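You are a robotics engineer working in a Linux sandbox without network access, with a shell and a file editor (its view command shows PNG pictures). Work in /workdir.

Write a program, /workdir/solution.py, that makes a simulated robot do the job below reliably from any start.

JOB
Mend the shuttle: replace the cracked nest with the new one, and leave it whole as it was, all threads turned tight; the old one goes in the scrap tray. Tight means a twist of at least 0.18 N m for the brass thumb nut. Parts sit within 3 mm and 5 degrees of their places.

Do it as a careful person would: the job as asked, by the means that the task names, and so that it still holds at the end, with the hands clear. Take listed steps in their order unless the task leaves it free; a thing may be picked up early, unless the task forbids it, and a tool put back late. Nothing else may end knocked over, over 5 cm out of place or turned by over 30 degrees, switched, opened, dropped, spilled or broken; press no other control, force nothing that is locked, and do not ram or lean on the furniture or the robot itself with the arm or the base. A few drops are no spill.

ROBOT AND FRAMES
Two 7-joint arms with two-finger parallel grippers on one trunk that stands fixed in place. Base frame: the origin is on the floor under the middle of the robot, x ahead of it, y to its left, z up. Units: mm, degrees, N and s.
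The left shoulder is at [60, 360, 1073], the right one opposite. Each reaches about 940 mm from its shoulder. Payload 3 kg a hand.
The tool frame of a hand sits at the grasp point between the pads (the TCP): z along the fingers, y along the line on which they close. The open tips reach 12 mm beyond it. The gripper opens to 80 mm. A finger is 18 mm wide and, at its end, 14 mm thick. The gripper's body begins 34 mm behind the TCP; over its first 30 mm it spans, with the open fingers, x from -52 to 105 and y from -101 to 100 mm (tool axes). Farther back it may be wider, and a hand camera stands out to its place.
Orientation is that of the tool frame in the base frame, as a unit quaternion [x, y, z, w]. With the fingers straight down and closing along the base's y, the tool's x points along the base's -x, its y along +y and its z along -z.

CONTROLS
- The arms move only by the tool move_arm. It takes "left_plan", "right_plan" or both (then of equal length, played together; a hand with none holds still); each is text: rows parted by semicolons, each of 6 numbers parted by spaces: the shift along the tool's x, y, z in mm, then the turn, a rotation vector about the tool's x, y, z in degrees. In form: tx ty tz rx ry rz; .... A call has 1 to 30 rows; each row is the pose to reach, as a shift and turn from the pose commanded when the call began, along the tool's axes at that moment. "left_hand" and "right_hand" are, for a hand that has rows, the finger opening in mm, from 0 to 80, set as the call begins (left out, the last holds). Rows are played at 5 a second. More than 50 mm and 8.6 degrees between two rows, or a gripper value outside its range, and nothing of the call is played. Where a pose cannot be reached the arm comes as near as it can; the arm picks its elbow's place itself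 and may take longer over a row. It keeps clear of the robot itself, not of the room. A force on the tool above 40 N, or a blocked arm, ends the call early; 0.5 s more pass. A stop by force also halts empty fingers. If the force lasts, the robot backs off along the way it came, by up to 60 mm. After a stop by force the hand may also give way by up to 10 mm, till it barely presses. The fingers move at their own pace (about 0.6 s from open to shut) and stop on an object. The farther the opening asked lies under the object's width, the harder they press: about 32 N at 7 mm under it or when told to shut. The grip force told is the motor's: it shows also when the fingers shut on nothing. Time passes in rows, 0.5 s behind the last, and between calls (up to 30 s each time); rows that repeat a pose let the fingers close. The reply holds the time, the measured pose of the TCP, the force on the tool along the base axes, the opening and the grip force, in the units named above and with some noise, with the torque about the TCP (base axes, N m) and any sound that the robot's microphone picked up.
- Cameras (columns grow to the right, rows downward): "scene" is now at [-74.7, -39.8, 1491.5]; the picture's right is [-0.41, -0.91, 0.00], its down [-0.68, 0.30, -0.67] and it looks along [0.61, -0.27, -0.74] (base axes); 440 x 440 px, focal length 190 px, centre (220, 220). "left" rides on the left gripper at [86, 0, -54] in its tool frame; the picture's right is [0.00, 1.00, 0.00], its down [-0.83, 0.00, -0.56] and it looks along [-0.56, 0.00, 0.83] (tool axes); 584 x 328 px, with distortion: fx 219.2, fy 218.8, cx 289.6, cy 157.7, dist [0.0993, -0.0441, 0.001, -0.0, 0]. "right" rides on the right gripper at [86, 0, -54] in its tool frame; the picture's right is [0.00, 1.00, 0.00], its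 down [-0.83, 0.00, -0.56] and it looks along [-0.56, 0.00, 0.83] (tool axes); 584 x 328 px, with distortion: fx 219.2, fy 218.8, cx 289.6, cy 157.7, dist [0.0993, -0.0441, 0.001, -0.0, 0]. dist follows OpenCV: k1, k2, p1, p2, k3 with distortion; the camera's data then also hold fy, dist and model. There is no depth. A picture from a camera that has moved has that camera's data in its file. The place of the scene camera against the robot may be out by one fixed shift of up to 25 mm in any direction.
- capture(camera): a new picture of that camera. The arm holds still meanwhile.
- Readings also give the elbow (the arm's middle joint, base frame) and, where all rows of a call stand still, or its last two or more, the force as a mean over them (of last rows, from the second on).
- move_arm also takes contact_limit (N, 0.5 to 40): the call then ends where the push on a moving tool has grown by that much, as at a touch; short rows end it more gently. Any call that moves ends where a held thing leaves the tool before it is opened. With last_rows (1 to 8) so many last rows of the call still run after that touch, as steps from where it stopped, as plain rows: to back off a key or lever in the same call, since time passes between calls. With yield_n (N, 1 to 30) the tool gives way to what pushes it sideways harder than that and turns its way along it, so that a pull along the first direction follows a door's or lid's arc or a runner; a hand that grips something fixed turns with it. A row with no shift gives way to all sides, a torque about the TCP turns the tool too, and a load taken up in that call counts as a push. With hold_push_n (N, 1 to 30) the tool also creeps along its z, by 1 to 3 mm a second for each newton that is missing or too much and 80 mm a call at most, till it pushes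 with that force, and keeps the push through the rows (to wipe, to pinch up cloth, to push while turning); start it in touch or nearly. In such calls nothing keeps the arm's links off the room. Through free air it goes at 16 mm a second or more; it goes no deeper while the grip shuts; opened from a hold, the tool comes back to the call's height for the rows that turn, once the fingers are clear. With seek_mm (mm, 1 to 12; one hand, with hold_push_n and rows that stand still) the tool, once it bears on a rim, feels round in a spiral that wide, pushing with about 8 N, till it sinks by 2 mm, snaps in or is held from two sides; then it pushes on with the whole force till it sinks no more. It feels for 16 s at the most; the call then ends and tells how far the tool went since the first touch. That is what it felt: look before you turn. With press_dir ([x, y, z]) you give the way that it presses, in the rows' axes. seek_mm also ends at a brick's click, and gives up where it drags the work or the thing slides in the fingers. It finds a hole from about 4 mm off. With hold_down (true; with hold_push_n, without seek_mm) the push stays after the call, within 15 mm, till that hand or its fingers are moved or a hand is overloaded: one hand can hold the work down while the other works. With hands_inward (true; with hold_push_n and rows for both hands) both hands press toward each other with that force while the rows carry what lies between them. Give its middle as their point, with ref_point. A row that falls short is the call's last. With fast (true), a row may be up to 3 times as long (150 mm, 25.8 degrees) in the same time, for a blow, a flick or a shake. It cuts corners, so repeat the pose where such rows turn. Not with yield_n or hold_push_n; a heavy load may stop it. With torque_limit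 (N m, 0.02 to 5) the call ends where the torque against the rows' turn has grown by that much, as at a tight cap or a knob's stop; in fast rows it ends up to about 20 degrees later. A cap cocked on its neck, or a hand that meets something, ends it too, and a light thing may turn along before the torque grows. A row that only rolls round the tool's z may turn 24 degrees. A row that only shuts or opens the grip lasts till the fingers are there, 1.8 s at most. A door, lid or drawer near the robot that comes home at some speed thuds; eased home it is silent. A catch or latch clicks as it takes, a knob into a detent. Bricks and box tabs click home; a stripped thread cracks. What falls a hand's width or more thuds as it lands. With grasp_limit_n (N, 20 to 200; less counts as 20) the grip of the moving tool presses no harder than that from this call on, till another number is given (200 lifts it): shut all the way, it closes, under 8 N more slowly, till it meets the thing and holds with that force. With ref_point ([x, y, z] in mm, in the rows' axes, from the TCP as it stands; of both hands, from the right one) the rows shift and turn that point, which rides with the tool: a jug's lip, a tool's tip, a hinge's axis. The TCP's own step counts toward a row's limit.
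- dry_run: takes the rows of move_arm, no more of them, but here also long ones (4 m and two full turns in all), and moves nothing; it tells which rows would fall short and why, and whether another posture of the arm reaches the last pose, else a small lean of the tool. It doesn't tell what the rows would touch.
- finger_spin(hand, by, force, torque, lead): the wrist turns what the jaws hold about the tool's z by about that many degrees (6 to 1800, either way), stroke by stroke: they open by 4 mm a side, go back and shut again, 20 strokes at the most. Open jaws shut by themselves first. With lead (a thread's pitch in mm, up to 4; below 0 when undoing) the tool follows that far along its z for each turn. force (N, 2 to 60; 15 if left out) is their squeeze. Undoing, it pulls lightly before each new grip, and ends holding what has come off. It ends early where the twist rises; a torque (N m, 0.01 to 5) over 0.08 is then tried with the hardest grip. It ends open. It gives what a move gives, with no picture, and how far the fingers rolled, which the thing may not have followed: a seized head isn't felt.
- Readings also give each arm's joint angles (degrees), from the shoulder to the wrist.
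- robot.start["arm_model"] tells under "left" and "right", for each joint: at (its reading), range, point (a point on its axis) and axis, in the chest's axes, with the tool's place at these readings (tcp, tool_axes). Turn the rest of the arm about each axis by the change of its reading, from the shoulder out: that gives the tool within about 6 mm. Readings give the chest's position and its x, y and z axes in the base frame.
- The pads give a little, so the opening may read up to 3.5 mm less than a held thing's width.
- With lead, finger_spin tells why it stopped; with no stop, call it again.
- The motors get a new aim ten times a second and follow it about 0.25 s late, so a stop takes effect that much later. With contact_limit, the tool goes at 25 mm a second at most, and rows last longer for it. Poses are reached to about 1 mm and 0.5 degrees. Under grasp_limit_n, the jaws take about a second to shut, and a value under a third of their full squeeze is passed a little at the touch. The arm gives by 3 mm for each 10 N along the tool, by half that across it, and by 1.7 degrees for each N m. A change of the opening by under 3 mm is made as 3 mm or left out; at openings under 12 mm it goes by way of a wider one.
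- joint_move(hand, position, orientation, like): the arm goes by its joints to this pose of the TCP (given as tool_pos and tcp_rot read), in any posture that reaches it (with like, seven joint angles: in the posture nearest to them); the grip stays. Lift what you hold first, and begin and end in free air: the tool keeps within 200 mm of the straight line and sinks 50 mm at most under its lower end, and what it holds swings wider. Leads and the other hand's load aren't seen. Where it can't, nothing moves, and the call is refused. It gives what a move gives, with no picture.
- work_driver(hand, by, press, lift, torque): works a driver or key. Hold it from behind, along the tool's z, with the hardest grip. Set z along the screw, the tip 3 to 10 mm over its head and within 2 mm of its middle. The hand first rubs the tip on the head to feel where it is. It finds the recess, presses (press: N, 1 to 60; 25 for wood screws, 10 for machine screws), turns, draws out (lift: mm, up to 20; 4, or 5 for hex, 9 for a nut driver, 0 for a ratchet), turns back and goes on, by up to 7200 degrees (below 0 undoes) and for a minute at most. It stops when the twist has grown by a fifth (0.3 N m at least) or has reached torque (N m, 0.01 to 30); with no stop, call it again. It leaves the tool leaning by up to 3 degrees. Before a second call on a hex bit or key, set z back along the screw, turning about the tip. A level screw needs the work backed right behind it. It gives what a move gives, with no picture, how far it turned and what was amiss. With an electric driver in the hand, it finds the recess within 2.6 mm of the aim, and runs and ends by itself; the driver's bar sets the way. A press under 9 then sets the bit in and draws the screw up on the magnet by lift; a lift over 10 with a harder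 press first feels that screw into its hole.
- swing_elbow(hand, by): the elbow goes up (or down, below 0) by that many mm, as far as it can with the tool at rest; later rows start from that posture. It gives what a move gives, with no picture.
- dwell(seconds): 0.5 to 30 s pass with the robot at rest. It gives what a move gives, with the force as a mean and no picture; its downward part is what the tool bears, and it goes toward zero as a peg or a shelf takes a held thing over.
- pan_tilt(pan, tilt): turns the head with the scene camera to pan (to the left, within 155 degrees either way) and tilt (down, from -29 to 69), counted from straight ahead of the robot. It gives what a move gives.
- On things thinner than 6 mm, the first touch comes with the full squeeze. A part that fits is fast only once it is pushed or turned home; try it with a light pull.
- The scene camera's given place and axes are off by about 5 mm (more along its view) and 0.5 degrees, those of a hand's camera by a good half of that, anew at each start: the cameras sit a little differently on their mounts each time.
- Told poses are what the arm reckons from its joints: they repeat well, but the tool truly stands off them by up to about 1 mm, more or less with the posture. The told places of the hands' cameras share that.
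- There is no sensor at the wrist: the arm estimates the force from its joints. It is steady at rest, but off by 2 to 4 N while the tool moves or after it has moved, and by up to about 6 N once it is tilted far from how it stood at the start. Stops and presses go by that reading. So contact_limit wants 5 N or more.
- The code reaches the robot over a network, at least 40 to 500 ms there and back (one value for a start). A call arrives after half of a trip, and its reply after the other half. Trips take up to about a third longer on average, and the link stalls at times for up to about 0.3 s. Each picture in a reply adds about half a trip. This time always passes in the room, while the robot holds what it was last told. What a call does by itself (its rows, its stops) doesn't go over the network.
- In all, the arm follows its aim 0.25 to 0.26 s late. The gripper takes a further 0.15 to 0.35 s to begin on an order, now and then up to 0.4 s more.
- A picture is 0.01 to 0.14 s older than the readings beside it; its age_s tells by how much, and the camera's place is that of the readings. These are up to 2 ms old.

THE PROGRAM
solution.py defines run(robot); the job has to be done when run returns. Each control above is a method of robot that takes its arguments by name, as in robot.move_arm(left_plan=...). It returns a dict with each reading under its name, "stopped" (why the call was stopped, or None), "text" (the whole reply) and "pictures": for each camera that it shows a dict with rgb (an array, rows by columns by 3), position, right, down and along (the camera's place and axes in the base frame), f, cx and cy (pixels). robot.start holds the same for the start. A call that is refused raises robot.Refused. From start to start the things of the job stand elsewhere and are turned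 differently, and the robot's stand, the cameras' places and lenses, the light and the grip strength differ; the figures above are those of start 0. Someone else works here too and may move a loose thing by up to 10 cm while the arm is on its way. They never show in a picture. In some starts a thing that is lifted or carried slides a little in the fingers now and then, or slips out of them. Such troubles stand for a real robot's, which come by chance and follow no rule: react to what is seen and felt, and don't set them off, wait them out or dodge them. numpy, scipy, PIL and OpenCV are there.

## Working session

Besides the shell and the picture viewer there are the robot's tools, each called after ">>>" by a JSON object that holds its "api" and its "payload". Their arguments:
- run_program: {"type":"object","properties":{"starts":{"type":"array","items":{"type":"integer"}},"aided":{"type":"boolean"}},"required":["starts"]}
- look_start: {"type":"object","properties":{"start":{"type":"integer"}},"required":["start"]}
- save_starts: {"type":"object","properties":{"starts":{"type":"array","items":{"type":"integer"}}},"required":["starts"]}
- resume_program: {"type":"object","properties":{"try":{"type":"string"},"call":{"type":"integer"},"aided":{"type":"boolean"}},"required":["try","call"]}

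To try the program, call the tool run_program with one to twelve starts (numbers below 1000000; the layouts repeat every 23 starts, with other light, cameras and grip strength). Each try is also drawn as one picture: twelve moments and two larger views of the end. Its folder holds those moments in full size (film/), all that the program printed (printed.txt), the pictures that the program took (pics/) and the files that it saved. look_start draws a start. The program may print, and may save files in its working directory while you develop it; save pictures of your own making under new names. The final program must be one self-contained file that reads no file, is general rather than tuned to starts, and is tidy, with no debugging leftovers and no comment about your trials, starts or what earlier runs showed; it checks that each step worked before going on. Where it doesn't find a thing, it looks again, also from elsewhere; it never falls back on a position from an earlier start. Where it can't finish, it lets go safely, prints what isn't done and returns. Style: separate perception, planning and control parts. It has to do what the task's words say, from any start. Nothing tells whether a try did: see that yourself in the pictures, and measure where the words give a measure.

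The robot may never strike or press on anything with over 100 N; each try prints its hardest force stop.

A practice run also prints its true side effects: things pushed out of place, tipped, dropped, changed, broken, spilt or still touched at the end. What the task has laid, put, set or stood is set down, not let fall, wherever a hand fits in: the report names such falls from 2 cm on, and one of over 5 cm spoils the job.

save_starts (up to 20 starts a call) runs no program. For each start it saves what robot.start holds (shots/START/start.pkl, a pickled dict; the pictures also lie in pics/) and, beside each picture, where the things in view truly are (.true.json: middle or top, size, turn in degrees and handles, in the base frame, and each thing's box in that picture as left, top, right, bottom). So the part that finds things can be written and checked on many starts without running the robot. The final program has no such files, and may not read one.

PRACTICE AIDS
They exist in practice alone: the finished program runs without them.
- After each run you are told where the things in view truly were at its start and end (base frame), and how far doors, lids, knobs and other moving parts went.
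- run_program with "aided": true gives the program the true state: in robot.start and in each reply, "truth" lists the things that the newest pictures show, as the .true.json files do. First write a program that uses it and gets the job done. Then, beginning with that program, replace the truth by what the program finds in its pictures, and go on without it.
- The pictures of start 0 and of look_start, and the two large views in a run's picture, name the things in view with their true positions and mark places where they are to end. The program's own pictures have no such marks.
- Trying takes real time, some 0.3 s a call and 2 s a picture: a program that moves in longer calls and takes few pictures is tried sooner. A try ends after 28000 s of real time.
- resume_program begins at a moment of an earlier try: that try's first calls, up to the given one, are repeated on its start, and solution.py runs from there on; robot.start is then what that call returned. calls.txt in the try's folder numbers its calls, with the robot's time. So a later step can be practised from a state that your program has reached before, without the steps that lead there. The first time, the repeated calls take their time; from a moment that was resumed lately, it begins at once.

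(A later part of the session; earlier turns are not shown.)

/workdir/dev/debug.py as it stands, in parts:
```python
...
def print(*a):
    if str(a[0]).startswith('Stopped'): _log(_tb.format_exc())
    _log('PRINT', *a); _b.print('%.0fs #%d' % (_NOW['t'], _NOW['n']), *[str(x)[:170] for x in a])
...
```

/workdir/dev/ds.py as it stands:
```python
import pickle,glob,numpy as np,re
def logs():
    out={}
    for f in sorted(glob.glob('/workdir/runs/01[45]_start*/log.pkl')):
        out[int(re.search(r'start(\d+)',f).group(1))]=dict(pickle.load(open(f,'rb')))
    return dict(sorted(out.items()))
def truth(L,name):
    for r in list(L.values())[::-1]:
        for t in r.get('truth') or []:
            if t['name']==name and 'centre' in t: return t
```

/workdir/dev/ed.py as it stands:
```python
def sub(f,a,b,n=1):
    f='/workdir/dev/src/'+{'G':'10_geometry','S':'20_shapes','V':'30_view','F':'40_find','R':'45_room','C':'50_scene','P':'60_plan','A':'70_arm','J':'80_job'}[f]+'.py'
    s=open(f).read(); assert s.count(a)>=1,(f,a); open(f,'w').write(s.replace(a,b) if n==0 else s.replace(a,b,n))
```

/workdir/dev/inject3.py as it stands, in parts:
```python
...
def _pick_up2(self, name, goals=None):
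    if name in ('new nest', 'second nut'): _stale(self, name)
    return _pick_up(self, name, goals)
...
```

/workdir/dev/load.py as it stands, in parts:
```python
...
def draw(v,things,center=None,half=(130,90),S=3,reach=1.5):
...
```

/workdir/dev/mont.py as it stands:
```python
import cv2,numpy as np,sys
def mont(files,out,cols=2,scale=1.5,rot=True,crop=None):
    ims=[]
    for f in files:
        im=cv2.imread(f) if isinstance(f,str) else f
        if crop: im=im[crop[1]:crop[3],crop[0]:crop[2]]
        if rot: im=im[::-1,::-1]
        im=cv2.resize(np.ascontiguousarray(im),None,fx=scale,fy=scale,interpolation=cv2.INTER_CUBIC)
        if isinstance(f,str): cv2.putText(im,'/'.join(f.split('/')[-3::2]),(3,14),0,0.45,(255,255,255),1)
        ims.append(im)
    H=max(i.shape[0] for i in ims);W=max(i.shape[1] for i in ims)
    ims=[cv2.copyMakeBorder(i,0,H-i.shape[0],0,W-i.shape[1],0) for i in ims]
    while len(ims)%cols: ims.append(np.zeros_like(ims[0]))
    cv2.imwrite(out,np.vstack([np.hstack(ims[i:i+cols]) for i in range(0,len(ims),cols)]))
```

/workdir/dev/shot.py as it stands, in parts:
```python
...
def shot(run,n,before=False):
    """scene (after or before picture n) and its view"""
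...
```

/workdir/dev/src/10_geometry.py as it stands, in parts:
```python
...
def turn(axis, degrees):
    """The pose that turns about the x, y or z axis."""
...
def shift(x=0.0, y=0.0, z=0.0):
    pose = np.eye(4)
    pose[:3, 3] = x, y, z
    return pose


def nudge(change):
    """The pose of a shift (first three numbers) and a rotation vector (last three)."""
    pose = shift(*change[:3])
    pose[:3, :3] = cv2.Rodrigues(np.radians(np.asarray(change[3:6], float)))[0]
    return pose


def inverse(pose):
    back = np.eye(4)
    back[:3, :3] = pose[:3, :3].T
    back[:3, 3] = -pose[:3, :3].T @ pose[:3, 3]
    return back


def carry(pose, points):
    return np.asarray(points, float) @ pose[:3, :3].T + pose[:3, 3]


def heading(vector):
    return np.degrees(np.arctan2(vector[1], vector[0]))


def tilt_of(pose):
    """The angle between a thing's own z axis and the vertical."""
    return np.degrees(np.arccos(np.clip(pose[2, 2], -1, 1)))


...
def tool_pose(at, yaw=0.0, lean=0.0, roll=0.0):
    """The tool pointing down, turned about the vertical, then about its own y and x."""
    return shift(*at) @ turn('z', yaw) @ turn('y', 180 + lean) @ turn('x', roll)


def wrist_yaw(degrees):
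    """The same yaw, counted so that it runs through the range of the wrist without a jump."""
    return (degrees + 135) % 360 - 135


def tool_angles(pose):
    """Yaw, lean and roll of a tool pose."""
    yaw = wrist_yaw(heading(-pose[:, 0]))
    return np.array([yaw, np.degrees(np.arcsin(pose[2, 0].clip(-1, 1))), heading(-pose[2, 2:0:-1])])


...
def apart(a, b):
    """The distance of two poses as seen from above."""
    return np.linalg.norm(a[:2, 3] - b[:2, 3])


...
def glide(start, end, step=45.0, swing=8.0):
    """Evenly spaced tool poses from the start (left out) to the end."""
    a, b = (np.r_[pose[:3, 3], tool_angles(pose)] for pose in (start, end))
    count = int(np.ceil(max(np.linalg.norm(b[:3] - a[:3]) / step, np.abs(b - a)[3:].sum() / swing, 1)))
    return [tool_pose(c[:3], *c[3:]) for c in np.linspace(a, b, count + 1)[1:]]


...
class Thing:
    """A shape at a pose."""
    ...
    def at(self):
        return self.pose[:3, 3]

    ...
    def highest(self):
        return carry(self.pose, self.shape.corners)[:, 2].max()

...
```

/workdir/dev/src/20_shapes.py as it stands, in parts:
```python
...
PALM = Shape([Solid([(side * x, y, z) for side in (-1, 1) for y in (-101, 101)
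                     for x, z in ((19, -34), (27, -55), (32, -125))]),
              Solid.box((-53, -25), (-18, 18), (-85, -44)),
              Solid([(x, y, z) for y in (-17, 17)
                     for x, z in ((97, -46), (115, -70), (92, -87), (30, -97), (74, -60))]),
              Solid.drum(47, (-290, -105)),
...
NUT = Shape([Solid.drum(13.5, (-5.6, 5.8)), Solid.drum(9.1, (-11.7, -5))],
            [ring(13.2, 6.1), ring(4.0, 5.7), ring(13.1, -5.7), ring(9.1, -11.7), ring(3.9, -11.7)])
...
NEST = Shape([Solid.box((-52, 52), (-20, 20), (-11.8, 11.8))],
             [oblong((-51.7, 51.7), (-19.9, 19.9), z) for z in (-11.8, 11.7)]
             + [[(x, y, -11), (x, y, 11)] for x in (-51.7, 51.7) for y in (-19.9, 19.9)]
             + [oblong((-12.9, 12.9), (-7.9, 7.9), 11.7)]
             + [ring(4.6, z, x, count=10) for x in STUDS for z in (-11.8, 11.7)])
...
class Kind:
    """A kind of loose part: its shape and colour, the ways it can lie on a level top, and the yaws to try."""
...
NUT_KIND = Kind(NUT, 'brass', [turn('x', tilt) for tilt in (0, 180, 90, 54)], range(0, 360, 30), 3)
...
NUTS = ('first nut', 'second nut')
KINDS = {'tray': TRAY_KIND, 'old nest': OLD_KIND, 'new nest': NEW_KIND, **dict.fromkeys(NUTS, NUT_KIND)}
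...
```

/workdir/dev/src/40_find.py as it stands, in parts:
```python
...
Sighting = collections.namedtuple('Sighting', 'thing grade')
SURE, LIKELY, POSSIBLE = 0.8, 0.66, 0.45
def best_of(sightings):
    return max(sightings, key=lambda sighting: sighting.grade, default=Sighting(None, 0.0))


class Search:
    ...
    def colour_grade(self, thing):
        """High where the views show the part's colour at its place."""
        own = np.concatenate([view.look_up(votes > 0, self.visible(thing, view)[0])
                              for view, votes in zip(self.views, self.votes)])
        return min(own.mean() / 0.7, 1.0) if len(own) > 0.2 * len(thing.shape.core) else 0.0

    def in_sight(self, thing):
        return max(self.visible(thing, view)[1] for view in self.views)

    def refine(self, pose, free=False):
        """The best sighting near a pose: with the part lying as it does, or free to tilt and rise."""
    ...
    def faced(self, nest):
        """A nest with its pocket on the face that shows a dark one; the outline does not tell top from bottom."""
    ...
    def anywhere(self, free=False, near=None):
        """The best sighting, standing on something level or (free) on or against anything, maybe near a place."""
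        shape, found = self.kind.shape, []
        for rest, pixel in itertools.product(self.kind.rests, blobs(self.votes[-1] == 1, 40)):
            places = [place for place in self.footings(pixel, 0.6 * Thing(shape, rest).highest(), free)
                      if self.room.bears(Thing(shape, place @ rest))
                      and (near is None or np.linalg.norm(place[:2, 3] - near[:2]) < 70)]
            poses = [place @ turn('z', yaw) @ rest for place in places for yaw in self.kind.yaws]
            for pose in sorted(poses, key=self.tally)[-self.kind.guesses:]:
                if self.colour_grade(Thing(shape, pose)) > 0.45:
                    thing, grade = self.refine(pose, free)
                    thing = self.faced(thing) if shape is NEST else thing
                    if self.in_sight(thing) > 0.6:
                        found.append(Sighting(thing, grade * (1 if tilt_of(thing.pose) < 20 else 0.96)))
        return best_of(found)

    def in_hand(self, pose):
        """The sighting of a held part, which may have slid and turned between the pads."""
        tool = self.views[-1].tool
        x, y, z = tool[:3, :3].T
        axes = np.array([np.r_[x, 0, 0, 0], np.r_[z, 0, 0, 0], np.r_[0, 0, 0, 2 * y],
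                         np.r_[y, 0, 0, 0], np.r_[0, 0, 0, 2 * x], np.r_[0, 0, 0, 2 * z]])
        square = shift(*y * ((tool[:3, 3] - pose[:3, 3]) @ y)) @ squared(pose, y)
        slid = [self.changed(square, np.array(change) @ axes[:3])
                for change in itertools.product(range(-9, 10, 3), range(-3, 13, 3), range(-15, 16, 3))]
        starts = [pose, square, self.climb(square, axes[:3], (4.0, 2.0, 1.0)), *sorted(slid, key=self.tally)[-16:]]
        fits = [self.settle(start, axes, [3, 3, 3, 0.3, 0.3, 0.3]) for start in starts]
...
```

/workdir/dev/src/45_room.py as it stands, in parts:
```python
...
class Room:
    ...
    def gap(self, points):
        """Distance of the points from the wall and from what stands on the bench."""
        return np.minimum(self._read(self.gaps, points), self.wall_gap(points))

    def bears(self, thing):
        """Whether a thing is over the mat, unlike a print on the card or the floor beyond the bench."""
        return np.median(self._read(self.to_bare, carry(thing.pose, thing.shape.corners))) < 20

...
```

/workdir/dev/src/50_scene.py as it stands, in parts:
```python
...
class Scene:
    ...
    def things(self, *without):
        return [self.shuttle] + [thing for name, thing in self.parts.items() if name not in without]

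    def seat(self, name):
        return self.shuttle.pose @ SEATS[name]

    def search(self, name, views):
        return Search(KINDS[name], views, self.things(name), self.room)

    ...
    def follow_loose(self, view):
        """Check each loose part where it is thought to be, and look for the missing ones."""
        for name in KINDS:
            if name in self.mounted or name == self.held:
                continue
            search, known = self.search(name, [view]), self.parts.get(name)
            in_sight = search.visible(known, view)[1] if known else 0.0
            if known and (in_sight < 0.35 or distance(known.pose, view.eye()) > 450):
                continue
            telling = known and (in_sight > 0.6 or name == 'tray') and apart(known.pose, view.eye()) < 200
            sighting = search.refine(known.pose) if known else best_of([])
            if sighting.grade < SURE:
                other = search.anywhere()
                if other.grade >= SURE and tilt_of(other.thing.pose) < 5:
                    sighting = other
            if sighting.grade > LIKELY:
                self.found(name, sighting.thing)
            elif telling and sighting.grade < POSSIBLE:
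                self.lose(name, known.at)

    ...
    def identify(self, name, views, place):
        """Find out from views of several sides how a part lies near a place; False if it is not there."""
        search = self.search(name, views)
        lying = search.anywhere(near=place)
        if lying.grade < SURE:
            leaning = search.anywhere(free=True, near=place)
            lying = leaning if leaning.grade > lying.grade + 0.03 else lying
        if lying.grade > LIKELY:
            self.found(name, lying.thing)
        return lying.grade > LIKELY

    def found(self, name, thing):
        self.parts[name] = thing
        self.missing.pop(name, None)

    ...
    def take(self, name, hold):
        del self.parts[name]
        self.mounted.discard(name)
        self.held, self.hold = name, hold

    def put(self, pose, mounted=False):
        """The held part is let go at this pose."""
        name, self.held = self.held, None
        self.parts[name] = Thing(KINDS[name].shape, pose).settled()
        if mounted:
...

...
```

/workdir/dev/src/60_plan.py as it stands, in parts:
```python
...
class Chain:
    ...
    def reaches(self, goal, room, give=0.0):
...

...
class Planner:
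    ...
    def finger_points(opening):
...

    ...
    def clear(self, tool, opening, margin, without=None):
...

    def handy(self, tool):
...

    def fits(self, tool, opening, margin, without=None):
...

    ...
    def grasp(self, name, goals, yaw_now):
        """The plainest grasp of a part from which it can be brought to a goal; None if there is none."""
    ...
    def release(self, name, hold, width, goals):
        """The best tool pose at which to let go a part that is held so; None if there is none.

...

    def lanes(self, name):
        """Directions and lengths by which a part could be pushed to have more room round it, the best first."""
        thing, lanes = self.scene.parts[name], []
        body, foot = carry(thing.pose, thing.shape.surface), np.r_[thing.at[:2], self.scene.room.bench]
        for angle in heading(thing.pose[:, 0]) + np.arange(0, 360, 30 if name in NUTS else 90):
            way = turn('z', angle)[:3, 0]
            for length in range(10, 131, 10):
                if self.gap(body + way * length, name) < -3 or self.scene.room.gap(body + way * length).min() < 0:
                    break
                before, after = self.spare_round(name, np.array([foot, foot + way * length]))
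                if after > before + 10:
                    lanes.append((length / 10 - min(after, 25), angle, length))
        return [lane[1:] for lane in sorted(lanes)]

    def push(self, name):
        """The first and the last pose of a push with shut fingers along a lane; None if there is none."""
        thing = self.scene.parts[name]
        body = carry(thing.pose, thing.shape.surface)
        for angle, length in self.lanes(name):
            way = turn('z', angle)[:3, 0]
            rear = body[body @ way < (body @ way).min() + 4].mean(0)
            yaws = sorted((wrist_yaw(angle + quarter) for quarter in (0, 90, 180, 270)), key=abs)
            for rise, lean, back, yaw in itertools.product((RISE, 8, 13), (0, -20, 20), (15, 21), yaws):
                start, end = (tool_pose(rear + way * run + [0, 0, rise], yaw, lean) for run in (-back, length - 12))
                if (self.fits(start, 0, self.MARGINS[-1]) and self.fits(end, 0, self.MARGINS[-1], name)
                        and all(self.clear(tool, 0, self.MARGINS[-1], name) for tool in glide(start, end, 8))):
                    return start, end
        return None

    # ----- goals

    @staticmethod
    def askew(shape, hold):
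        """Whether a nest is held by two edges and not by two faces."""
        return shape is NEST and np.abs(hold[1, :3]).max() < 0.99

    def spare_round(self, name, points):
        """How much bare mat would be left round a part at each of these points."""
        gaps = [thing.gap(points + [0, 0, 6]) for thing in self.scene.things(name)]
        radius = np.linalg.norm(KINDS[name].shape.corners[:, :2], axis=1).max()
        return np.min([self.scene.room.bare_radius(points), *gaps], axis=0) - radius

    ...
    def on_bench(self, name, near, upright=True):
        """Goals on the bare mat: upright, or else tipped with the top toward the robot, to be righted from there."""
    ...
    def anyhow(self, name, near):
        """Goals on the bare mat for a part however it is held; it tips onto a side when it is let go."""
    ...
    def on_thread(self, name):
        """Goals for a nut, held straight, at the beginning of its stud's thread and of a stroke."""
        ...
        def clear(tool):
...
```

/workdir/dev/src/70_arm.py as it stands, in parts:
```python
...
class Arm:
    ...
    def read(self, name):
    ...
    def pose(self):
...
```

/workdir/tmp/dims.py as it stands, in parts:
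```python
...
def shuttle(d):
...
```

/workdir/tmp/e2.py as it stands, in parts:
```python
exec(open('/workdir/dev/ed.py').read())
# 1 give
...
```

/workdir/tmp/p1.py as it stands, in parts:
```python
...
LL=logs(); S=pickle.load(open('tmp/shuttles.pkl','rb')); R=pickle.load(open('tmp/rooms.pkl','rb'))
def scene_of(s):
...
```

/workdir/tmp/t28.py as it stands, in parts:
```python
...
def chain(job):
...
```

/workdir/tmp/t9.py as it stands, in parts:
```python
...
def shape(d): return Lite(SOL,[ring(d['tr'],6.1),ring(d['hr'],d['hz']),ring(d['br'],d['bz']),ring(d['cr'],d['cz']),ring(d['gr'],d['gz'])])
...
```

```bash
cd /workdir && cat tmp/t28.py; cat dev/load.py; cat > tmp/t41.py <<'EOF'
exec(open('/workdir/dev/shot.py').read())
run='032_start109'
import time
vs=[shot(run,n)[1] for n in (171,173,175)]
sc,_=shot(run,175,True)
for tilts in ((0,180,90,54),(0,180,90,54,135)):
    KINDS['first nut']=Kind(NUT,'brass',[turn('x',t) for t in tilts],range(0,360,30),3)
    s=sc.search('first nut',vs)
    for free in (False,True):
        t=time.time(); th,g=s.anywhere(free=free,near=np.array([708,-280,734.]))
        print(tilts,free,round(g,2),th.at.round(1),th.pose[:3,2].round(2),round(tilt_of(th.pose)),round(time.time()-t,1))
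ims=[draw(v,[th],S=3) for v in vs]
mont(ims,'tmp/m0.png',cols=2,scale=.5,rot=False)
EOF
python tmp/t41.py
```

```text
# offline regrasp chains
exec(open('/workdir/tmp/p1.py').read().split("if __name__")[0])
import multiprocessing as mp
def chain(job):
    s,name,rest,seed=job; rng=np.random.default_rng(seed); sc,pl=scene_of(s)
    for n in NUTS:
        t=tool_pose(sc.seat(n)[:3,3]+[0,0,25],120); sc.take(n,shift(z=3)@turn('y',180))
        g=pl.release(n,sc.hold,27,pl.on_bench(n,t)); sc.put(g@sc.hold)
    sc.mounted=set(); sc.parts['old nest']=Thing(NEST,sc.parts['tray'].pose@shift(z=16))
    home=sc.parts[name].at
    if name in NUTS: sc.parts['new nest']=Thing(NEST,sc.seat('new nest')); sc.mounted={'new nest'}
    kind=KINDS[name]; target=sc.seat(name)[:3,3]
    for _ in range(2000):
        xy=home+(target-home)*rng.random()+rng.normal(0,35,3); lev=rng.choice([0,12,36] if name in NUTS else [0,12],p=[.8,.15,.05] if name in NUTS else [.9,.1])
        th=Thing(kind.shape,shift(xy[0],xy[1],sc.room.bench+lev)@turn('z',rng.uniform(0,360))@kind.rests[rest]); body=carry(th.pose,th.shape.surface)
        foot=np.array([[*th.at[:2],sc.room.bench+lev-2]])
        if pl.gap(body,name)>-0.5 and sc.room.bears(th) and sc.room.gap(body).min()>0 and (lev==0 or min(t.gap(foot)[0] for t in sc.things(name))<-1): break
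    sc.parts[name]=th; first='%s h%.0f'%(th.at.round(),heading(th.pose[:,0]))
    goals=pl.on_thread(name) if name in NUTS else pl.on_studs
    near=tool_pose(th.at+[0,0,100]); out=[]; t0=time.time()
    ways=lambda near:[pl.on_bench(name,near),pl.on_bench(name,near,False),pl.anyhow(name,near)]
    for k in range(6):
        g=None
        for i,c in enumerate([goals]+ways(near)):
            g=pl.grasp(name,c,tool_angles(near)[0])
            if g: break
        if not g:
            p=pl.push(name)
            if p is None: out.append('STUCK'); break
            d=(p[1]-p[0])[:3,3]; d*=1-5/np.linalg.norm(d); th=sc.parts[name].moved(shift(*d)); sc.parts[name]=th.moved(shift(z=sc.room.bench-th.lowest())) if pl.spare_round(name,np.array([[*th.at[:2],sc.room.bench]]))[0]>-30 else th
            out.append('push%.0f'%np.linalg.norm(d)); continue
        hold=nudge([rng.normal(0,.6),0,rng.normal(0,.6),0,rng.normal(0,.7),0])@g.hold
        sc.take(name,hold); near=above(g.tool,55)
        if pl.release(name,hold,g.width,goals) is not None: out.append('OK(%d)'%tool_angles(g.tool)[1]); break
        for j,c in enumerate(ways(near)):
            t=pl.release(name,hold,g.width,c)
            if t is not None: break
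        if t is None: out.append('NOREL'); break
        out.append('%s>%s(%d,%d)'%('GUTA'[i],'UTA'[j],tool_angles(g.tool)[1],tool_angles(t)[1])); sc.put(t@hold); near=above(t,55)
    return '%2d %s r%d %s: %s  %.0fs'%(s,name,rest,first,' '.join(out),time.time()-t0)
if __name__=='__main__':
    what=sys.argv[1]; base=int(sys.argv[2]) if len(sys.argv)>2 else 0
    jobs=[(s,'new nest' if what=='nest' else 'first nut',r,base+100*s+r) for s in LL for r in ((0,1,2,4) if what=='nest' else (0,1,2,3))]
    with mp.Pool(mp.cpu_count()) as P:
        for r in P.imap(chain,jobs): print(r,flush=True)
import sys,glob,pickle,time
sys.path.insert(0,'/workdir/dev')
for _f in sorted(glob.glob('/workdir/dev/src/*.py')): exec(compile(open(_f).read(),_f,'exec'))
from ds import logs,truth
from mont import mont
np.set_printoptions(precision=2,suppress=True,linewidth=220)
def told(p):
    T=np.eye(4); R=np.c_[p['right'],p['down'],p['along']]; U,_,V=np.linalg.svd(R); T[:3,:3]=U@V; T[:3,3]=p['position']; return T
OPENS={'nut90':44,'nut0':44,'new':64,'shut':0}
def views(L,cam,tags):
    return [View(L[t]['pictures']['right'],told(L[t]['pictures']['right'])@inverse(CAMERA_SEAT),OPENS.get(t,80),cam) for t in tags]
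def draw(v,things,center=None,half=(130,90),S=3,reach=1.5):
    im=cv2.resize((255*(v.rgb[:,:,::-1]/255)**.8).astype(np.uint8),None,fx=S,fy=S,interpolation=cv2.INTER_CUBIC)
    for th in things:
        idx,n,e,c=v.trace(th,v.eye(),[o for o in things if o is not th]+v.cover,reach); px=v.project(carry(th.pose,th.shape.points[idx]))
        for p,q,w in zip(px,e,c):
            cv2.circle(im,tuple(np.round((p+.5)*S-.5).astype(int)),1,(255,0,255) if w>.3 and np.linalg.norm(p-q)<.7 else (0,0,255) if w>.3 else (255,255,0),-1)
    if center is not None:
        u,w=(v.project(np.array(center,float))*S).clip(-500,2500).astype(int); im=cv2.copyMakeBorder(im,2000,2000,2000,2000,0)
        im=im[w+2000-half[1]*S:w+2000+half[1]*S,u+2000-half[0]*S:u+2000+half[0]*S]
    return np.ascontiguousarray(im[::-1,::-1])
(0, 180, 90, 54) False 0.64 [ 708.3 -280.4  734.6] [-0.8   0.1   0.59] 54 1.4
(0, 180, 90, 54) True 0.71 [ 706.2 -281.5  738.5] [-0.71  0.24  0.66] 49 1.8
(0, 180, 90, 54, 135) False 0.64 [ 708.3 -280.4  734.6] [-0.8   0.1   0.59] 54 1.6
(0, 180, 90, 54, 135) True 0.71 [ 706.2 -281.5  738.5] [-0.71  0.24  0.66] 49 2.3
```

```bash
cd /workdir && cat > tmp/t41.py <<'EOF'
exec(open('/workdir/dev/shot.py').read())
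run='032_start109'
import time
vs=[shot(run,n)[1] for n in (171,173,175)]
sc,_=shot(run,175,True)
s=sc.search('first nut',vs)
th,g=s.anywhere(free=True,near=np.array([708,-280,734.]))
res=[]
for tilt in (110,125,140,155):
  for yaw in (-120,-90,-60):
    for d in ((0,0,0),(3,0,-3),(0,0,-6)):
        p=shift(*np.add([708,-280,734.],d))@turn('z',yaw+180)@turn('x',tilt)
        t,gg=s.refine(p,True); res.append((gg,t))
res.sort(key=lambda r:-r[0])
for gg,t in res[:6]: print(round(gg,2),t.at.round(1),t.pose[:3,2].round(2),round(tilt_of(t.pose)))
ims=[draw(v,[],center=th.at,half=(35,30),S=6) for v in vs]+[draw(v,[th],center=th.at,half=(35,30),S=6) for v in vs]+[draw(v,[res[0][1]],center=th.at,half=(35,30),S=6) for v in vs]
mont(ims,'tmp/m0.png',cols=3,scale=1,rot=False)
EOF
python tmp/t41.py
```

```text
0.92 [ 708.2 -280.3  733.4] [ 0.56 -0.01 -0.83] 146
0.92 [ 708.2 -280.3  733.4] [ 0.56 -0.01 -0.83] 146
0.91 [ 708.2 -280.3  733.4] [ 0.56 -0.01 -0.83] 146
0.91 [ 708.2 -280.3  733.4] [ 0.56 -0.01 -0.83] 146
0.91 [ 708.2 -280.3  733.4] [ 0.56 -0.01 -0.83] 146
0.91 [ 708.2 -280.3  733.4] [ 0.56 -0.01 -0.83] 146
```

View /workdir/tmp/m0.png

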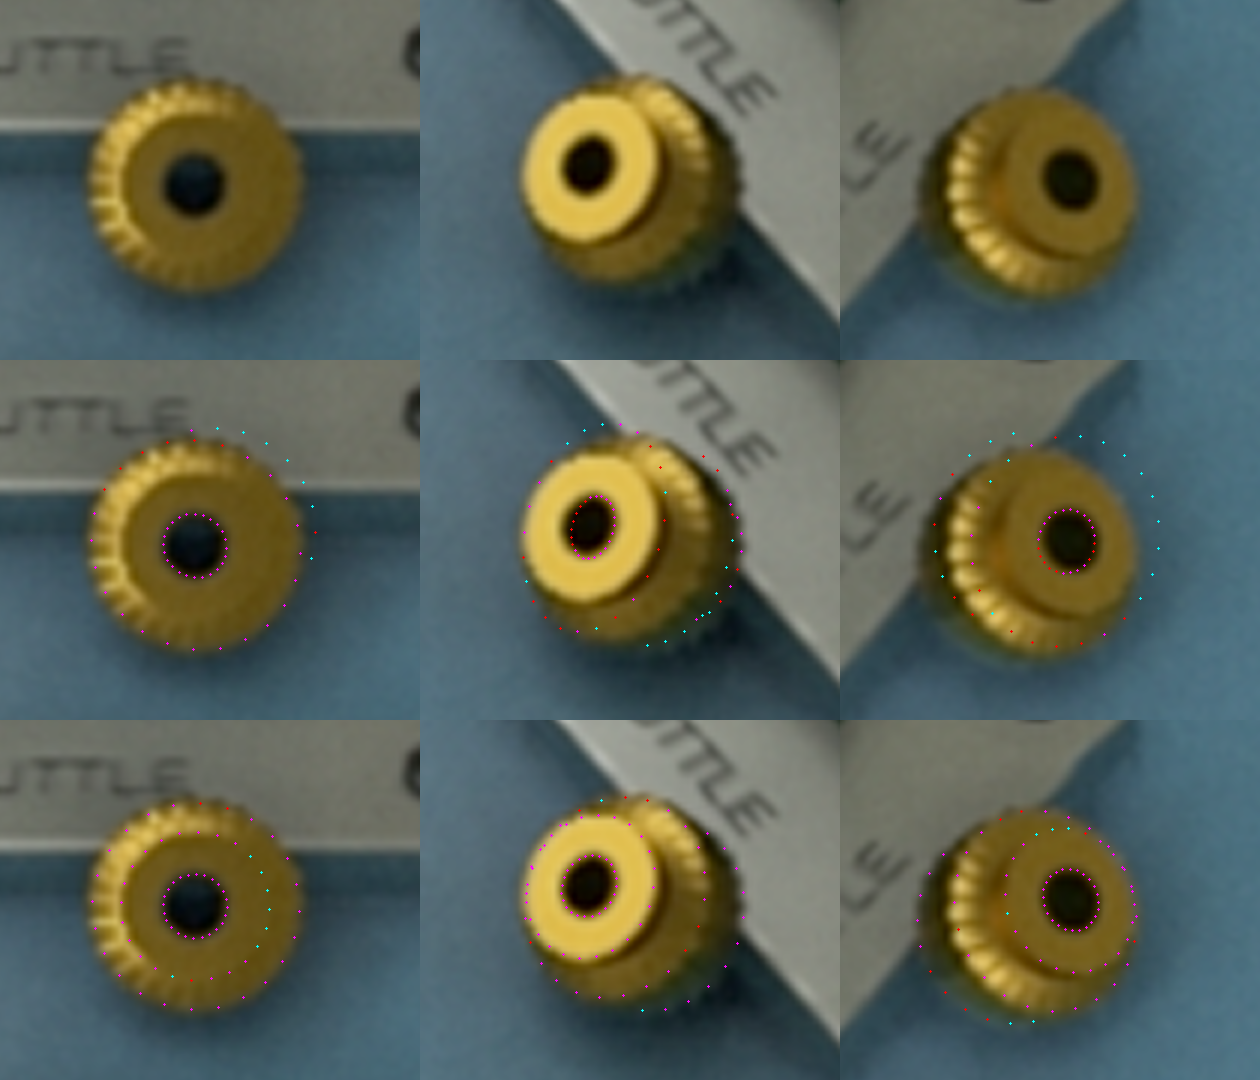

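```bash
cd /workdir && cat dev/ed.py && sed -n 1,30p tmp/p1.py && nproc && python - <<'EOF'
exec(open('/workdir/dev/ed.py').read())
sub('F','''                if self.colour_grade(Thing(shape, pose)) > 0.45:
                    thing, grade = self.refine(pose, free)
                    thing = self.faced(thing) if shape is NEST else thing
                    if self.in_sight(thing) > 0.6:
                        found.append(Sighting(thing, grade * (1 if tilt_of(thing.pose) < 20 else 0.96)))
        return best_of(found)
''','''                if self.colour_grade(Thing(shape, pose)) > 0.45:
                    guesses.append(pose)
        return self.best_guess(guesses, free)

    def any_way_round(self, thing):
        """The best sighting of a part that is at about this place, however it is turned."""
        spins = Rotation.create_group('I').as_rotvec(degrees=True)
        return self.best_guess([thing.pose @ nudge([0, 0, 0, *spin]) for spin in spins], free=True)

    def best_guess(self, poses, free):
        sightings = []
        for thing, grade in (self.refine(pose, free) for pose in poses):
            thing = self.faced(thing) if thing.shape is NEST else thing
            if self.in_sight(thing) > 0.6:
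                sightings.append(Sighting(thing, grade * (1 if tilt_of(thing.pose) < 20 else 0.96)))
        return best_of(sightings)
''')
sub('F','''        shape, found = self.kind.shape, []
''','''        shape, guesses = self.kind.shape, []
''')
sub('C','''            leaning = search.anywhere(free=True, near=place)
''','''            leaning = search.anywhere(free=True, near=place)
            if name in NUTS and POSSIBLE < leaning.grade < SURE:
                leaning = search.any_way_round(leaning.thing)
''')
sub('C','''                other = search.anywhere()
                if other.grade >= SURE and tilt_of(other.thing.pose) < 5:
                    sighting = other
''','''                other = search.anywhere()
                if other.grade >= max(SURE, sighting.grade + 0.1) and known and apart(other.thing.pose, known.pose) < 20:
                    sighting = other
                elif other.grade >= SURE and tilt_of(other.thing.pose) < 5:
                    sighting = other
''')
EOF
```

```text
def sub(f,a,b,n=1):
    f='/workdir/dev/src/'+{'G':'10_geometry','S':'20_shapes','V':'30_view','F':'40_find','R':'45_room','C':'50_scene','P':'60_plan','A':'70_arm','J':'80_job'}[f]+'.py'
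    s=open(f).read(); assert s.count(a)>=1,(f,a); open(f,'w').write(s.replace(a,b) if n==0 else s.replace(a,b,n))
exec(open('dev/load.py').read())
LL=logs(); S=pickle.load(open('tmp/shuttles.pkl','rb')); R=pickle.load(open('tmp/rooms.pkl','rb'))
def scene_of(s):
    sc=Scene(); pose=S[s][2]; sc.shuttle=Thing(SHUTTLE,pose); sc.parts={n:t.moved(pose) for n,t in AS_FOUND.items()}; sc.mounted=set(sc.parts)
    r=Room.__new__(Room); r.__dict__=dict(R[s][1]); r.grid=r.origin+r.CELL*np.moveaxis(np.indices((115,160,56)),0,-1); sc.room=r
    dz=shift(z=pose[2,3]-720)
    sc.parts['tray']=Thing(TRAY,dz@R[s][2]['tray']); sc.parts['new nest']=Thing(NEST,dz@R[s][2]['new'])
    return sc,Planner(Chain(LL[s]['start'],'right'),sc)
def sh(t): return 'None' if t is None else '%s %s'%(t[:3,3].round(),tool_angles(t).round())
def shg(g): return 'None' if g is None else sh(g.tool)+' off %.0f dz %.0f op %d'%(g.hold[0,3],g.hold[2,3],g.opening)
if __name__=='__main__':
  for s in LL:
    sc,pl=scene_of(s); t0=time.time()
    print(s,'strokes',[pl.stroke(n) for n in NUTS],'reach',[[pl.chain.reaches(tool_pose(sc.seat(n)[:3,3]+[0,0,3],y),sc.room) for y in (-100,120)] for n in NUTS],'%.1f'%(time.time()-t0))
    for n in NUTS:
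        t=tool_pose(sc.seat(n)[:3,3]+[0,0,25],120); sc.take(n,shift(z=3)@turn('y',180)); t0=time.time()
        g=pl.release(n,sc.hold,27,pl.on_bench(n,t)); r=pl.route(t,above(g,48),27)
        print('   park',sh(g),'route z',r and r[0][2,3].round(),'%.1f'%(time.time()-t0)); sc.put(g@sc.hold)
    t0=time.time(); g=pl.grasp('old nest',pl.in_tray,120); print('   old',shg(g),'->',g and sh(pl.release('old nest',g.hold,40,pl.in_tray)),'%.1f'%(time.time()-t0))
    if g: sc.take('old nest',g.hold); sc.put(pl.release('old nest',g.hold,40,pl.in_tray)@g.hold); assert sc.in_tray('old nest')
    t0=time.time(); g=pl.grasp('new nest',pl.on_studs,0); print('   new',shg(g),'->',g and sh(pl.release('new nest',g.hold,40,pl.on_studs)),'%.1f'%(time.time()-t0))
    if not g:
        t0=time.time(); go=pl.on_bench('new nest',tool_pose(sc.parts['new nest'].at)); g=pl.grasp('new nest',go,0); print('   stage',shg(g),'->',g and sh(pl.release('new nest',g.hold,40,go)),'%.1f'%(time.time()-t0))
2
```

```bash
cd /workdir && python - <<'EOF'
exec(open('/workdir/dev/ed.py').read())
sub('C','''                if other.grade >= max(SURE, sighting.grade + 0.1) and known and apart(other.thing.pose, known.pose) < 20:
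                    sighting = other
                elif other.grade >= SURE and tilt_of(other.thing.pose) < 5:
                    sighting = other
''','''                overturned = known and other.grade > sighting.grade + 0.1 and apart(other.thing.pose, known.pose) < 20
                if other.grade >= SURE and (overturned or tilt_of(other.thing.pose) < 5):
                    sighting = other
''')
EOF
cat > tmp/t42.py <<'EOF'
# nuts in tight spots: is there a grasp or a push?
exec(open('/workdir/tmp/p1.py').read().split("if __name__")[0])
import multiprocessing as mp
def one(job):
    s,rest,seed=job; name='first nut'; rng=np.random.default_rng(seed); sc,pl=scene_of(s)
    for n in NUTS:
        t=tool_pose(sc.seat(n)[:3,3]+[0,0,25],120); sc.take(n,shift(z=3)@turn('y',180))
        g=pl.release(n,sc.hold,27,pl.on_bench(n,t)); sc.put(g@sc.hold)
    sc.mounted=set(); sc.parts['old nest']=Thing(NEST,sc.parts['tray'].pose@shift(z=16))
    sc.parts['new nest']=Thing(NEST,sc.seat('new nest')); sc.mounted={'new nest'}
    kind=KINDS[name]; c=sc.shuttle.at
    for _ in range(20000):
        xy=c+rng.uniform(-1,1,3)*[170,230,0]; lev=rng.choice([0,12],p=[.7,.3])
        th=Thing(kind.shape,shift(xy[0],xy[1],sc.room.bench+lev)@turn('z',rng.uniform(0,360))@kind.rests[rest]); body=carry(th.pose,th.shape.surface)
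        foot=np.array([[*th.at[:2],sc.room.bench+lev-2]])
        side=min(t.gap(body[body[:,2]>sc.room.bench+lev+3]).min() for t in sc.things(name))
        if pl.gap(body,name)>-0.5 and sc.room.bears(th) and sc.room.gap(body).min()>0 and (min(t.gap(foot)[0] for t in sc.things(name))<-1 if lev else side<12): break
    sc.parts[name]=th; loc=carry(inverse(sc.shuttle.pose),th.at); t0=time.time()
    near=tool_pose(th.at+[0,0,100]); res=None
    for i,c in enumerate([pl.on_thread(name),pl.on_bench(name,near),pl.on_bench(name,near,False),pl.anyhow(name,near)]):
        g=pl.grasp(name,c,0)
        if g: res='GUTA'[i]; break
    if not res:
        p=pl.push(name); res='STUCK' if p is None else 'push %s %s'%((p[0][:3,3]-th.at).round(),tool_angles(p[0]).round())
    return s,rest,loc.round(),res,round(time.time()-t0)
if __name__=='__main__':
    base=int(sys.argv[1]); K=int(sys.argv[2])
    jobs=[(s,r,base+1000*s+10*k+r) for s in LL for r in range(4) for k in range(K)]
    cnt=collections.Counter()
    with mp.Pool(2) as P:
        for r in P.imap(one,jobs):
            cnt[r[1],r[3].split()[0]]+=1
            if len(r[3])>1: print(*r,flush=True)
    print(sorted(cnt.items()))
EOF
time timeout 570 python tmp/t42.py 0 2
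```

```text
0 0 [ 97. -80.  12.] STUCK 12
0 1 [151.  26.   6.] STUCK 13
0 2 [215. -45.  14.] STUCK 6
0 3 [144.  73.  14.] STUCK 6
1 0 [140. -72.  12.] STUCK 24
1 2 [134. -71.  14.] STUCK 8
1 3 [143. -62.  14.] STUCK 12
3 0 [151.  68.  12.] STUCK 15
3 1 [136.  39.   6.] STUCK 9
3 2 [121.  61.  14.] STUCK 4
3 2 [217. -51.  14.] STUCK 8
3 3 [178. 149.  14.] push [ 12. -31.   4.] [26. -0. -0.] 4
4 2 [ 85. -70.  14.] STUCK 8
6 0 [152.   2.  12.] STUCK 15
6 1 [145.  37.   6.] STUCK 11
6 1 [166.  30.   6.] STUCK 12
6 2 [ 82. -77.  14.] STUCK 7
6 3 [ -6. -76.  14.] push [-31.  10.  13.] [72. -0. -0.] 4
6 3 [ 38. -41.  26.] push [-3. 26.  2.] [-84.  -0.  -0.] 13
9 0 [118.   8.  12.] STUCK 13
9 0 [ 64. -68.  12.] STUCK 15
9 1 [228. -30.   6.] STUCK 14
9 2 [135. 100.  14.] STUCK 6
9 3 [59. 34. 26.] push [32. 11.  9.] [-72.  -0.  -0.] 5
9 3 [ 34. -66.  14.] push [-16.  22.  14.] [-56.  -0.  -0.] 9
10 1 [ 60. -73.   6.] STUCK 13
10 2 [225.  60.  14.] push [ -3. -32.  13.] [ -5. -20.  -0.] 3
10 2 [218.  63.  14.] push [19. 26.  3.] [-25.  -0.  -0.] 5
11 3 [93. 79. 14.] push [  6. -31.   7.] [ 10. -20.  -0.] 6
12 0 [132. -45.  12.] STUCK 13
12 1 [51. 65.  6.] STUCK 14
12 3 [ 168. -165.   14.] STUCK 5
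12 3 [ 81. -68.  14.] STUCK 9
15 1 [115. -72.   6.] STUCK 11
15 2 [116.  85.  14.] STUCK 5
15 2 [ 87. -68.  14.] STUCK 10
15 3 [-35. -44.  26.] push [13. 31.  3.] [-22.  -0.  -0.] 5
17 2 [164. -58.  14.] STUCK 10
17 2 [140.  86.  14.] STUCK 4
17 3 [151. 169.  14.] STUCK 7
17 3 [169. -12.  14.] STUCK 9
19 0 [140. -37.  12.] STUCK 17
19 1 [168. -20.   6.] STUCK 12
19 2 [-44.  37.  26.] push [-13.  23.   4.] [-76.  -0.  -0.] 4
19 2 [118. -67.  14.] STUCK 8
[((0, 'G'), 14), ((0, 'STUCK'), 8), ((0, 'U'), 2), ((1, 'A'), 4), ((1, 'STUCK'), 9), ((1, 'T'), 11), ((2, 'STUCK'), 12), ((2, 'T'), 8), ((2, 'U'), 1), ((2, 'push'), 3), ((3, 'G'), 1), ((3, 'STUCK'), 6), ((3, 'U'), 10), ((3, 'push'), 7)]
real	4m38.690s
user	9m1.161s
sys	0m1.333s
```

```bash
cd /workdir && python - <<'EOF'
exec(open('/workdir/dev/ed.py').read())
s=open('dev/src/60_plan.py').read()
a=s.index('    def lanes(self, name):'); b=s.index('    # ----- goals')
new='''    def lanes(self, name):
        """Directions and lengths by which a part could be pushed to have more room round it, the best first."""
        thing, lanes = self.scene.parts[name], []
        body, foot = carry(thing.pose, thing.shape.surface), np.r_[thing.at[:2], self.scene.room.bench]

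        def roominess(point):
            """For the fingers low down, and for the palm higher up."""
            return np.minimum(self.spare_round(name, point + [[0, 0, 0], [0, 0, 32]]), (25, 70)).sum()

        for angle in heading(thing.pose[:, 0]) + np.arange(0, 360, 15 if name in NUTS else 90):
            way = turn('z', angle)[:3, 0]
            for length in range(10, 131, 10):
                if self.gap(body + way * length, name) < -3 or self.scene.room.gap(body + way * length).min() < 0:
                    break
                gain = roominess(foot + way * length) - roominess(foot)
                if gain > 15:
                    lanes.append((length / 5 - gain, angle, length))
        return [lane[1:] for lane in sorted(lanes)]

    def push(self, name):
        """The first and the last pose of a push with shut fingers along a lane; None if there is none."""
        thing, margin = self.scene.parts[name], self.MARGINS[-1]
        body = carry(thing.pose, thing.shape.surface)

        @functools.cache
        def starts(angle):
            way = turn('z', angle)[:3, 0]
            rear = body[body @ way < (body @ way).min() + 4].mean(0)
            yaws = sorted((wrist_yaw(angle + quarter) for quarter in (0, 90, 180, 270)), key=abs)
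            heights = np.arange(thing.highest() + 8.5, rear[2], -4)[::-1]
            tools = (tool_pose([*(rear - way * back)[:2], z], yaw, lean)
                     for lean, z, back, yaw in itertools.product((0, -20, 20, -35, 35), heights, (12, 17, 23), yaws))
            return [tool for tool in tools if self.fits(tool, 0, margin)]

        for angle, length in self.lanes(name):
            for start in starts(angle):
                end = shift(*turn('z', angle)[:3, 0] * (length + 5)) @ start
                if (self.fits(end, 0, margin, name)
                        and all(self.clear(tool, 0, margin, name) for tool in glide(start, end, 8))):
                    return start, end
        return None

'''
open('dev/src/60_plan.py','w').write(s[:a]+new+s[b:])
EOF
python - <<'EOF'
s=open('/workdir/tmp/t42.py').read()
s=s.replace("""        p=pl.push(name); res='STUCK' if p is None else 'push %s %s'%((p[0][:3,3]-th.at).round(),tool_angles(p[0]).round())""",
"""        t0=time.time(); p=pl.push(name); res='STUCK' if p is None else 'push %s %s by %s'%((p[0][:3,3]-th.at).round(),tool_angles(p[0]).round(),((p[1]-p[0])[:2,3]@sc.shuttle.pose[:2,:2]).round())""")
open('/workdir/tmp/t42.py','w').write(s)
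EOF
time timeout 575 python tmp/t42.py 0 2
```

```text
0 0 [ 97. -80.  12.] STUCK 1
0 1 [151.  26.   6.] STUCK 6
0 2 [215. -45.  14.] STUCK 4
0 3 [144.  73.  14.] push [23. 19.  7.] [-51.  -0.  -0.] by [-29.  35.] 3
1 0 [140. -72.  12.] STUCK 5
1 2 [134. -71.  14.] STUCK 6
1 3 [143. -62.  14.] STUCK 8
3 0 [151.  68.  12.] STUCK 2
3 1 [136.  39.   6.] STUCK 3
3 2 [121.  61.  14.] STUCK 3
3 2 [217. -51.  14.] STUCK 8
3 3 [178. 149.  14.] push [ 17. -23.  15.] [41. -0. -0.] by [26. 23.] 2
4 2 [ 85. -70.  14.] push [-33.  -8.  14.] [-88.  -0.  -0.] by [  1. -25.] 12
6 0 [152.   2.  12.] STUCK 2
6 1 [145.  37.   6.] STUCK 4
6 1 [166.  30.   6.] STUCK 3
6 2 [ 82. -77.  14.] push [-35.  -6.  22.] [96. -0. -0.] by [  3. -25.] 6
6 3 [ -6. -76.  14.] push [-33.  11.  15.] [ 72. -20.  -0.] by [-14. -43.] 1
6 3 [ 38. -41.  26.] push [-19.  22.  23.] [ 36. -20.  -0.] by [-110.  -79.] 2
9 0 [118.   8.  12.] STUCK 2
9 0 [ 64. -68.  12.] STUCK 2
9 1 [228. -30.   6.] STUCK 5
9 2 [135. 100.  14.] STUCK 8
9 3 [59. 34. 26.] push [25. 16. 15.] [-57.  -0.  -0.] by [-73. 114.] 2
9 3 [ 34. -66.  14.] push [-24.   5.  23.] [-11. -20.  -0.] by [ -9. -44.] 1
10 1 [ 60. -73.   6.] STUCK 3
10 2 [225.  60.  14.] push [ -2. -28.  14.] [ -5. -20.  -0.] by [135. -11.] 4
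10 2 [218.  63.  14.] push [  2. -28.  18.] [ 5. -0. -0.] by [135.  11.] 2
11 3 [93. 79. 14.] push [ 21. -21.  15.] [40. -0. -0.] by [65. 55.] 1
12 0 [132. -45.  12.] STUCK 3
12 1 [51. 65.  6.] STUCK 4
12 3 [ 168. -165.   14.] STUCK 5
12 3 [ 81. -68.  14.] STUCK 11
15 1 [115. -72.   6.] STUCK 8
15 2 [116.  85.  14.] STUCK 4
15 2 [ 87. -68.  14.] STUCK 13
15 3 [-35. -44.  26.] push [ 5. 29.  3.] [83. -0. -0.] by [-134.   16.] 6
17 2 [164. -58.  14.] push [-24.   4.  22.] [-13. -20.  -0.] by [-10. -44.] 9
17 2 [140.  86.  14.] STUCK 5
17 3 [151. 169.  14.] STUCK 20
17 3 [169. -12.  14.] push [-35.  -6.  23.] [-80.  -0.  -0.] by [  8. -44.] 5
19 0 [140. -37.  12.] STUCK 5
19 1 [168. -20.   6.] STUCK 6
19 2 [-44.  37.  26.] push [-5. 24.  2.] [89. -0. -0.] by [-125.    1.] 2
19 2 [118. -67.  14.] STUCK 8
[((0, 'G'), 14), ((0, 'STUCK'), 8), ((0, 'U'), 2), ((1, 'A'), 4), ((1, 'STUCK'), 9), ((1, 'T'), 11), ((2, 'STUCK'), 9), ((2, 'T'), 8), ((2, 'U'), 1), ((2, 'push'), 6), ((3, 'G'), 1), ((3, 'STUCK'), 4), ((3, 'U'), 10), ((3, 'push'), 9)]
real	5m12.857s
user	10m14.497s
sys	0m1.169s
```

```bash
cd /workdir && cat > tmp/t43.py <<'EOF'
exec(open('/workdir/tmp/p1.py').read().split("if __name__")[0])
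def case(s,rest,loc):
    name='first nut'; sc,pl=scene_of(s)
    for n in NUTS:
        t=tool_pose(sc.seat(n)[:3,3]+[0,0,25],120); sc.take(n,shift(z=3)@turn('y',180))
        g=pl.release(n,sc.hold,27,pl.on_bench(n,t)); sc.put(g@sc.hold)
    sc.mounted=set(); sc.parts['old nest']=Thing(NEST,sc.parts['tray'].pose@shift(z=16))
    sc.parts['new nest']=Thing(NEST,sc.seat('new nest')); sc.mounted={'new nest'}
    sc.parts[name]=th=Thing(NUT,sc.shuttle.pose@shift(*loc[:2])@NUT_KIND.rests[rest])
    return sc,pl,th,name
if __name__=='__main__':
  for s,rest,loc in ((9,0,(64,-68)),(10,1,(60,-73)),(12,1,(51,65))):
    sc,pl,th,name=case(s,rest,loc)
    print(s,'shuttle',sc.shuttle.at.round(),round(heading(sc.shuttle.pose[:,0])),'nut',th.at.round(),'tray',sc.parts['tray'].at.round(), 'other',sc.parts['second nut'].at.round())
    L=pl.lanes(name); h=heading(sc.shuttle.pose[:,0])
    print(sorted({round((a-h)%360) for a,l in L}))
    print(pl.push(name))
    body=carry(th.pose,th.shape.surface)
    angle=h+(270 if loc[1]<0 else 90); way=turn('z',angle)[:3,0]; rear=body[body@way<(body@way).min()+4].mean(0)
    for back in (12,17):
      for q in (0,90,180,270):
        t=tool_pose([*(rear-way*back)[:2],th.highest()+8.5],wrist_yaw(angle+q))
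        pts=[carry(t,b) for b in (PALM.corners,pl.finger_points(0),PALM.surface)]
        print(back,round(wrist_yaw(angle+q)),np.round([pl.gap(p) for p in pts],1),np.round([sc.room.gap(p).min() for p in pts],1),pl.handy(t),pl.chain.reaches(t,sc.room))
EOF
python tmp/t43.py
```

```text
9 shuttle [ 770. -245.  720.] 90 nut [ 838. -181.  732.] tray [703. -32. 720.] other [ 638. -185.  732.]
[0, 195, 210, 225, 240, 255, 270, 285, 300, 315, 330, 345]
None
12 0 [17.9  1.   2. ] [66.7 90.9 66.7] True True
12 90 [12.  -3.5 12. ] [18.7 82.2 18.7] True True
12 180 [17.9  1.   2. ] [13.9 90.9 13.9] True True
12 -90 [16.9 -3.5 14.4] [18.7 82.2 18.7] True True
17 0 [16.5  2.2  2. ] [72.2 96.9 72.2] True True
17 90 [12.   1.2 12. ] [24.6 87.9 24.6] True True
17 180 [16.5  2.2  2. ] [19.5 96.9 19.5] True True
17 -90 [16.9  1.2 14.4] [24.6 87.9 24.6] True True
10 shuttle [ 769. -245.  720.] 90 nut [ 842. -185.  725.] tray [813. -40. 720.] other [ 637. -185.  731.]
[195, 210, 225, 240, 255, 270, 285, 300, 315]
None
12 0 [20.   2.2  2. ] [107.5 134.2 107.5] True True
12 90 [12.   0.6 12. ] [ 59.2 123.4  59.2] True True
12 180 [20.   2.2  2. ] [ 61.1 134.2  61.1] True True
12 -90 [20.9  0.6 15. ] [ 59.2 123.4  59.2] True True
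17 0 [20.   2.2  2. ] [113.2 140.1 113.2] True True
17 90 [12.   2.2 12. ] [ 64.7 129.   64.7] True True
17 180 [20.   2.2  2. ] [ 61.1 140.1  61.1] True True
17 -90 [20.9  2.2 15. ] [ 64.7 129.   64.7] True True
12 shuttle [ 770. -245.  720.] 90 nut [ 706. -194.  726.] tray [845. -47. 720.] other [ 638. -185.  732.]
[0, 15, 30, 45, 60, 75, 90, 105, 120, 135, 150, 165]
(array([[  -0.91,   -0.26,    0.33,  713.74],
       [  -0.24,    0.97,    0.09, -228.5 ],
       [  -0.34,    0.  ,   -0.94,  745.98],
       [   0.  ,    0.  ,    0.  ,    1.  ]]), array([[ -0.91,  -0.26,   0.33, 678.94],
       [ -0.24,   0.97,   0.09, -98.06],
       [ -0.34,   0.  ,  -0.94, 745.98],
       [  0.  ,   0.  ,   0.  ,   1.  ]]))
12 180 [20.   2.2  2. ] [176.6 258.3 176.1] True True
12 -90 [23.   0.6 16.7] [176.3 249.2 176.3] True True
12 0 [20.   2.2  2. ] [225.7 258.3 225.7] True True
12 90 [12.   0.6 12. ] [176.3 249.7 176.3] True True
17 180 [17.3  2.2  2. ] [170.9 253.4 170.4] True True
17 -90 [23.   0.7 16.6] [170.6 244.2 170.6] True True
17 0 [17.3  2.2  2. ] [219.9 253.4 219.9] True True
17 90 [12.  -0.2 12. ] [170.6 244.2 170.6] True True
```

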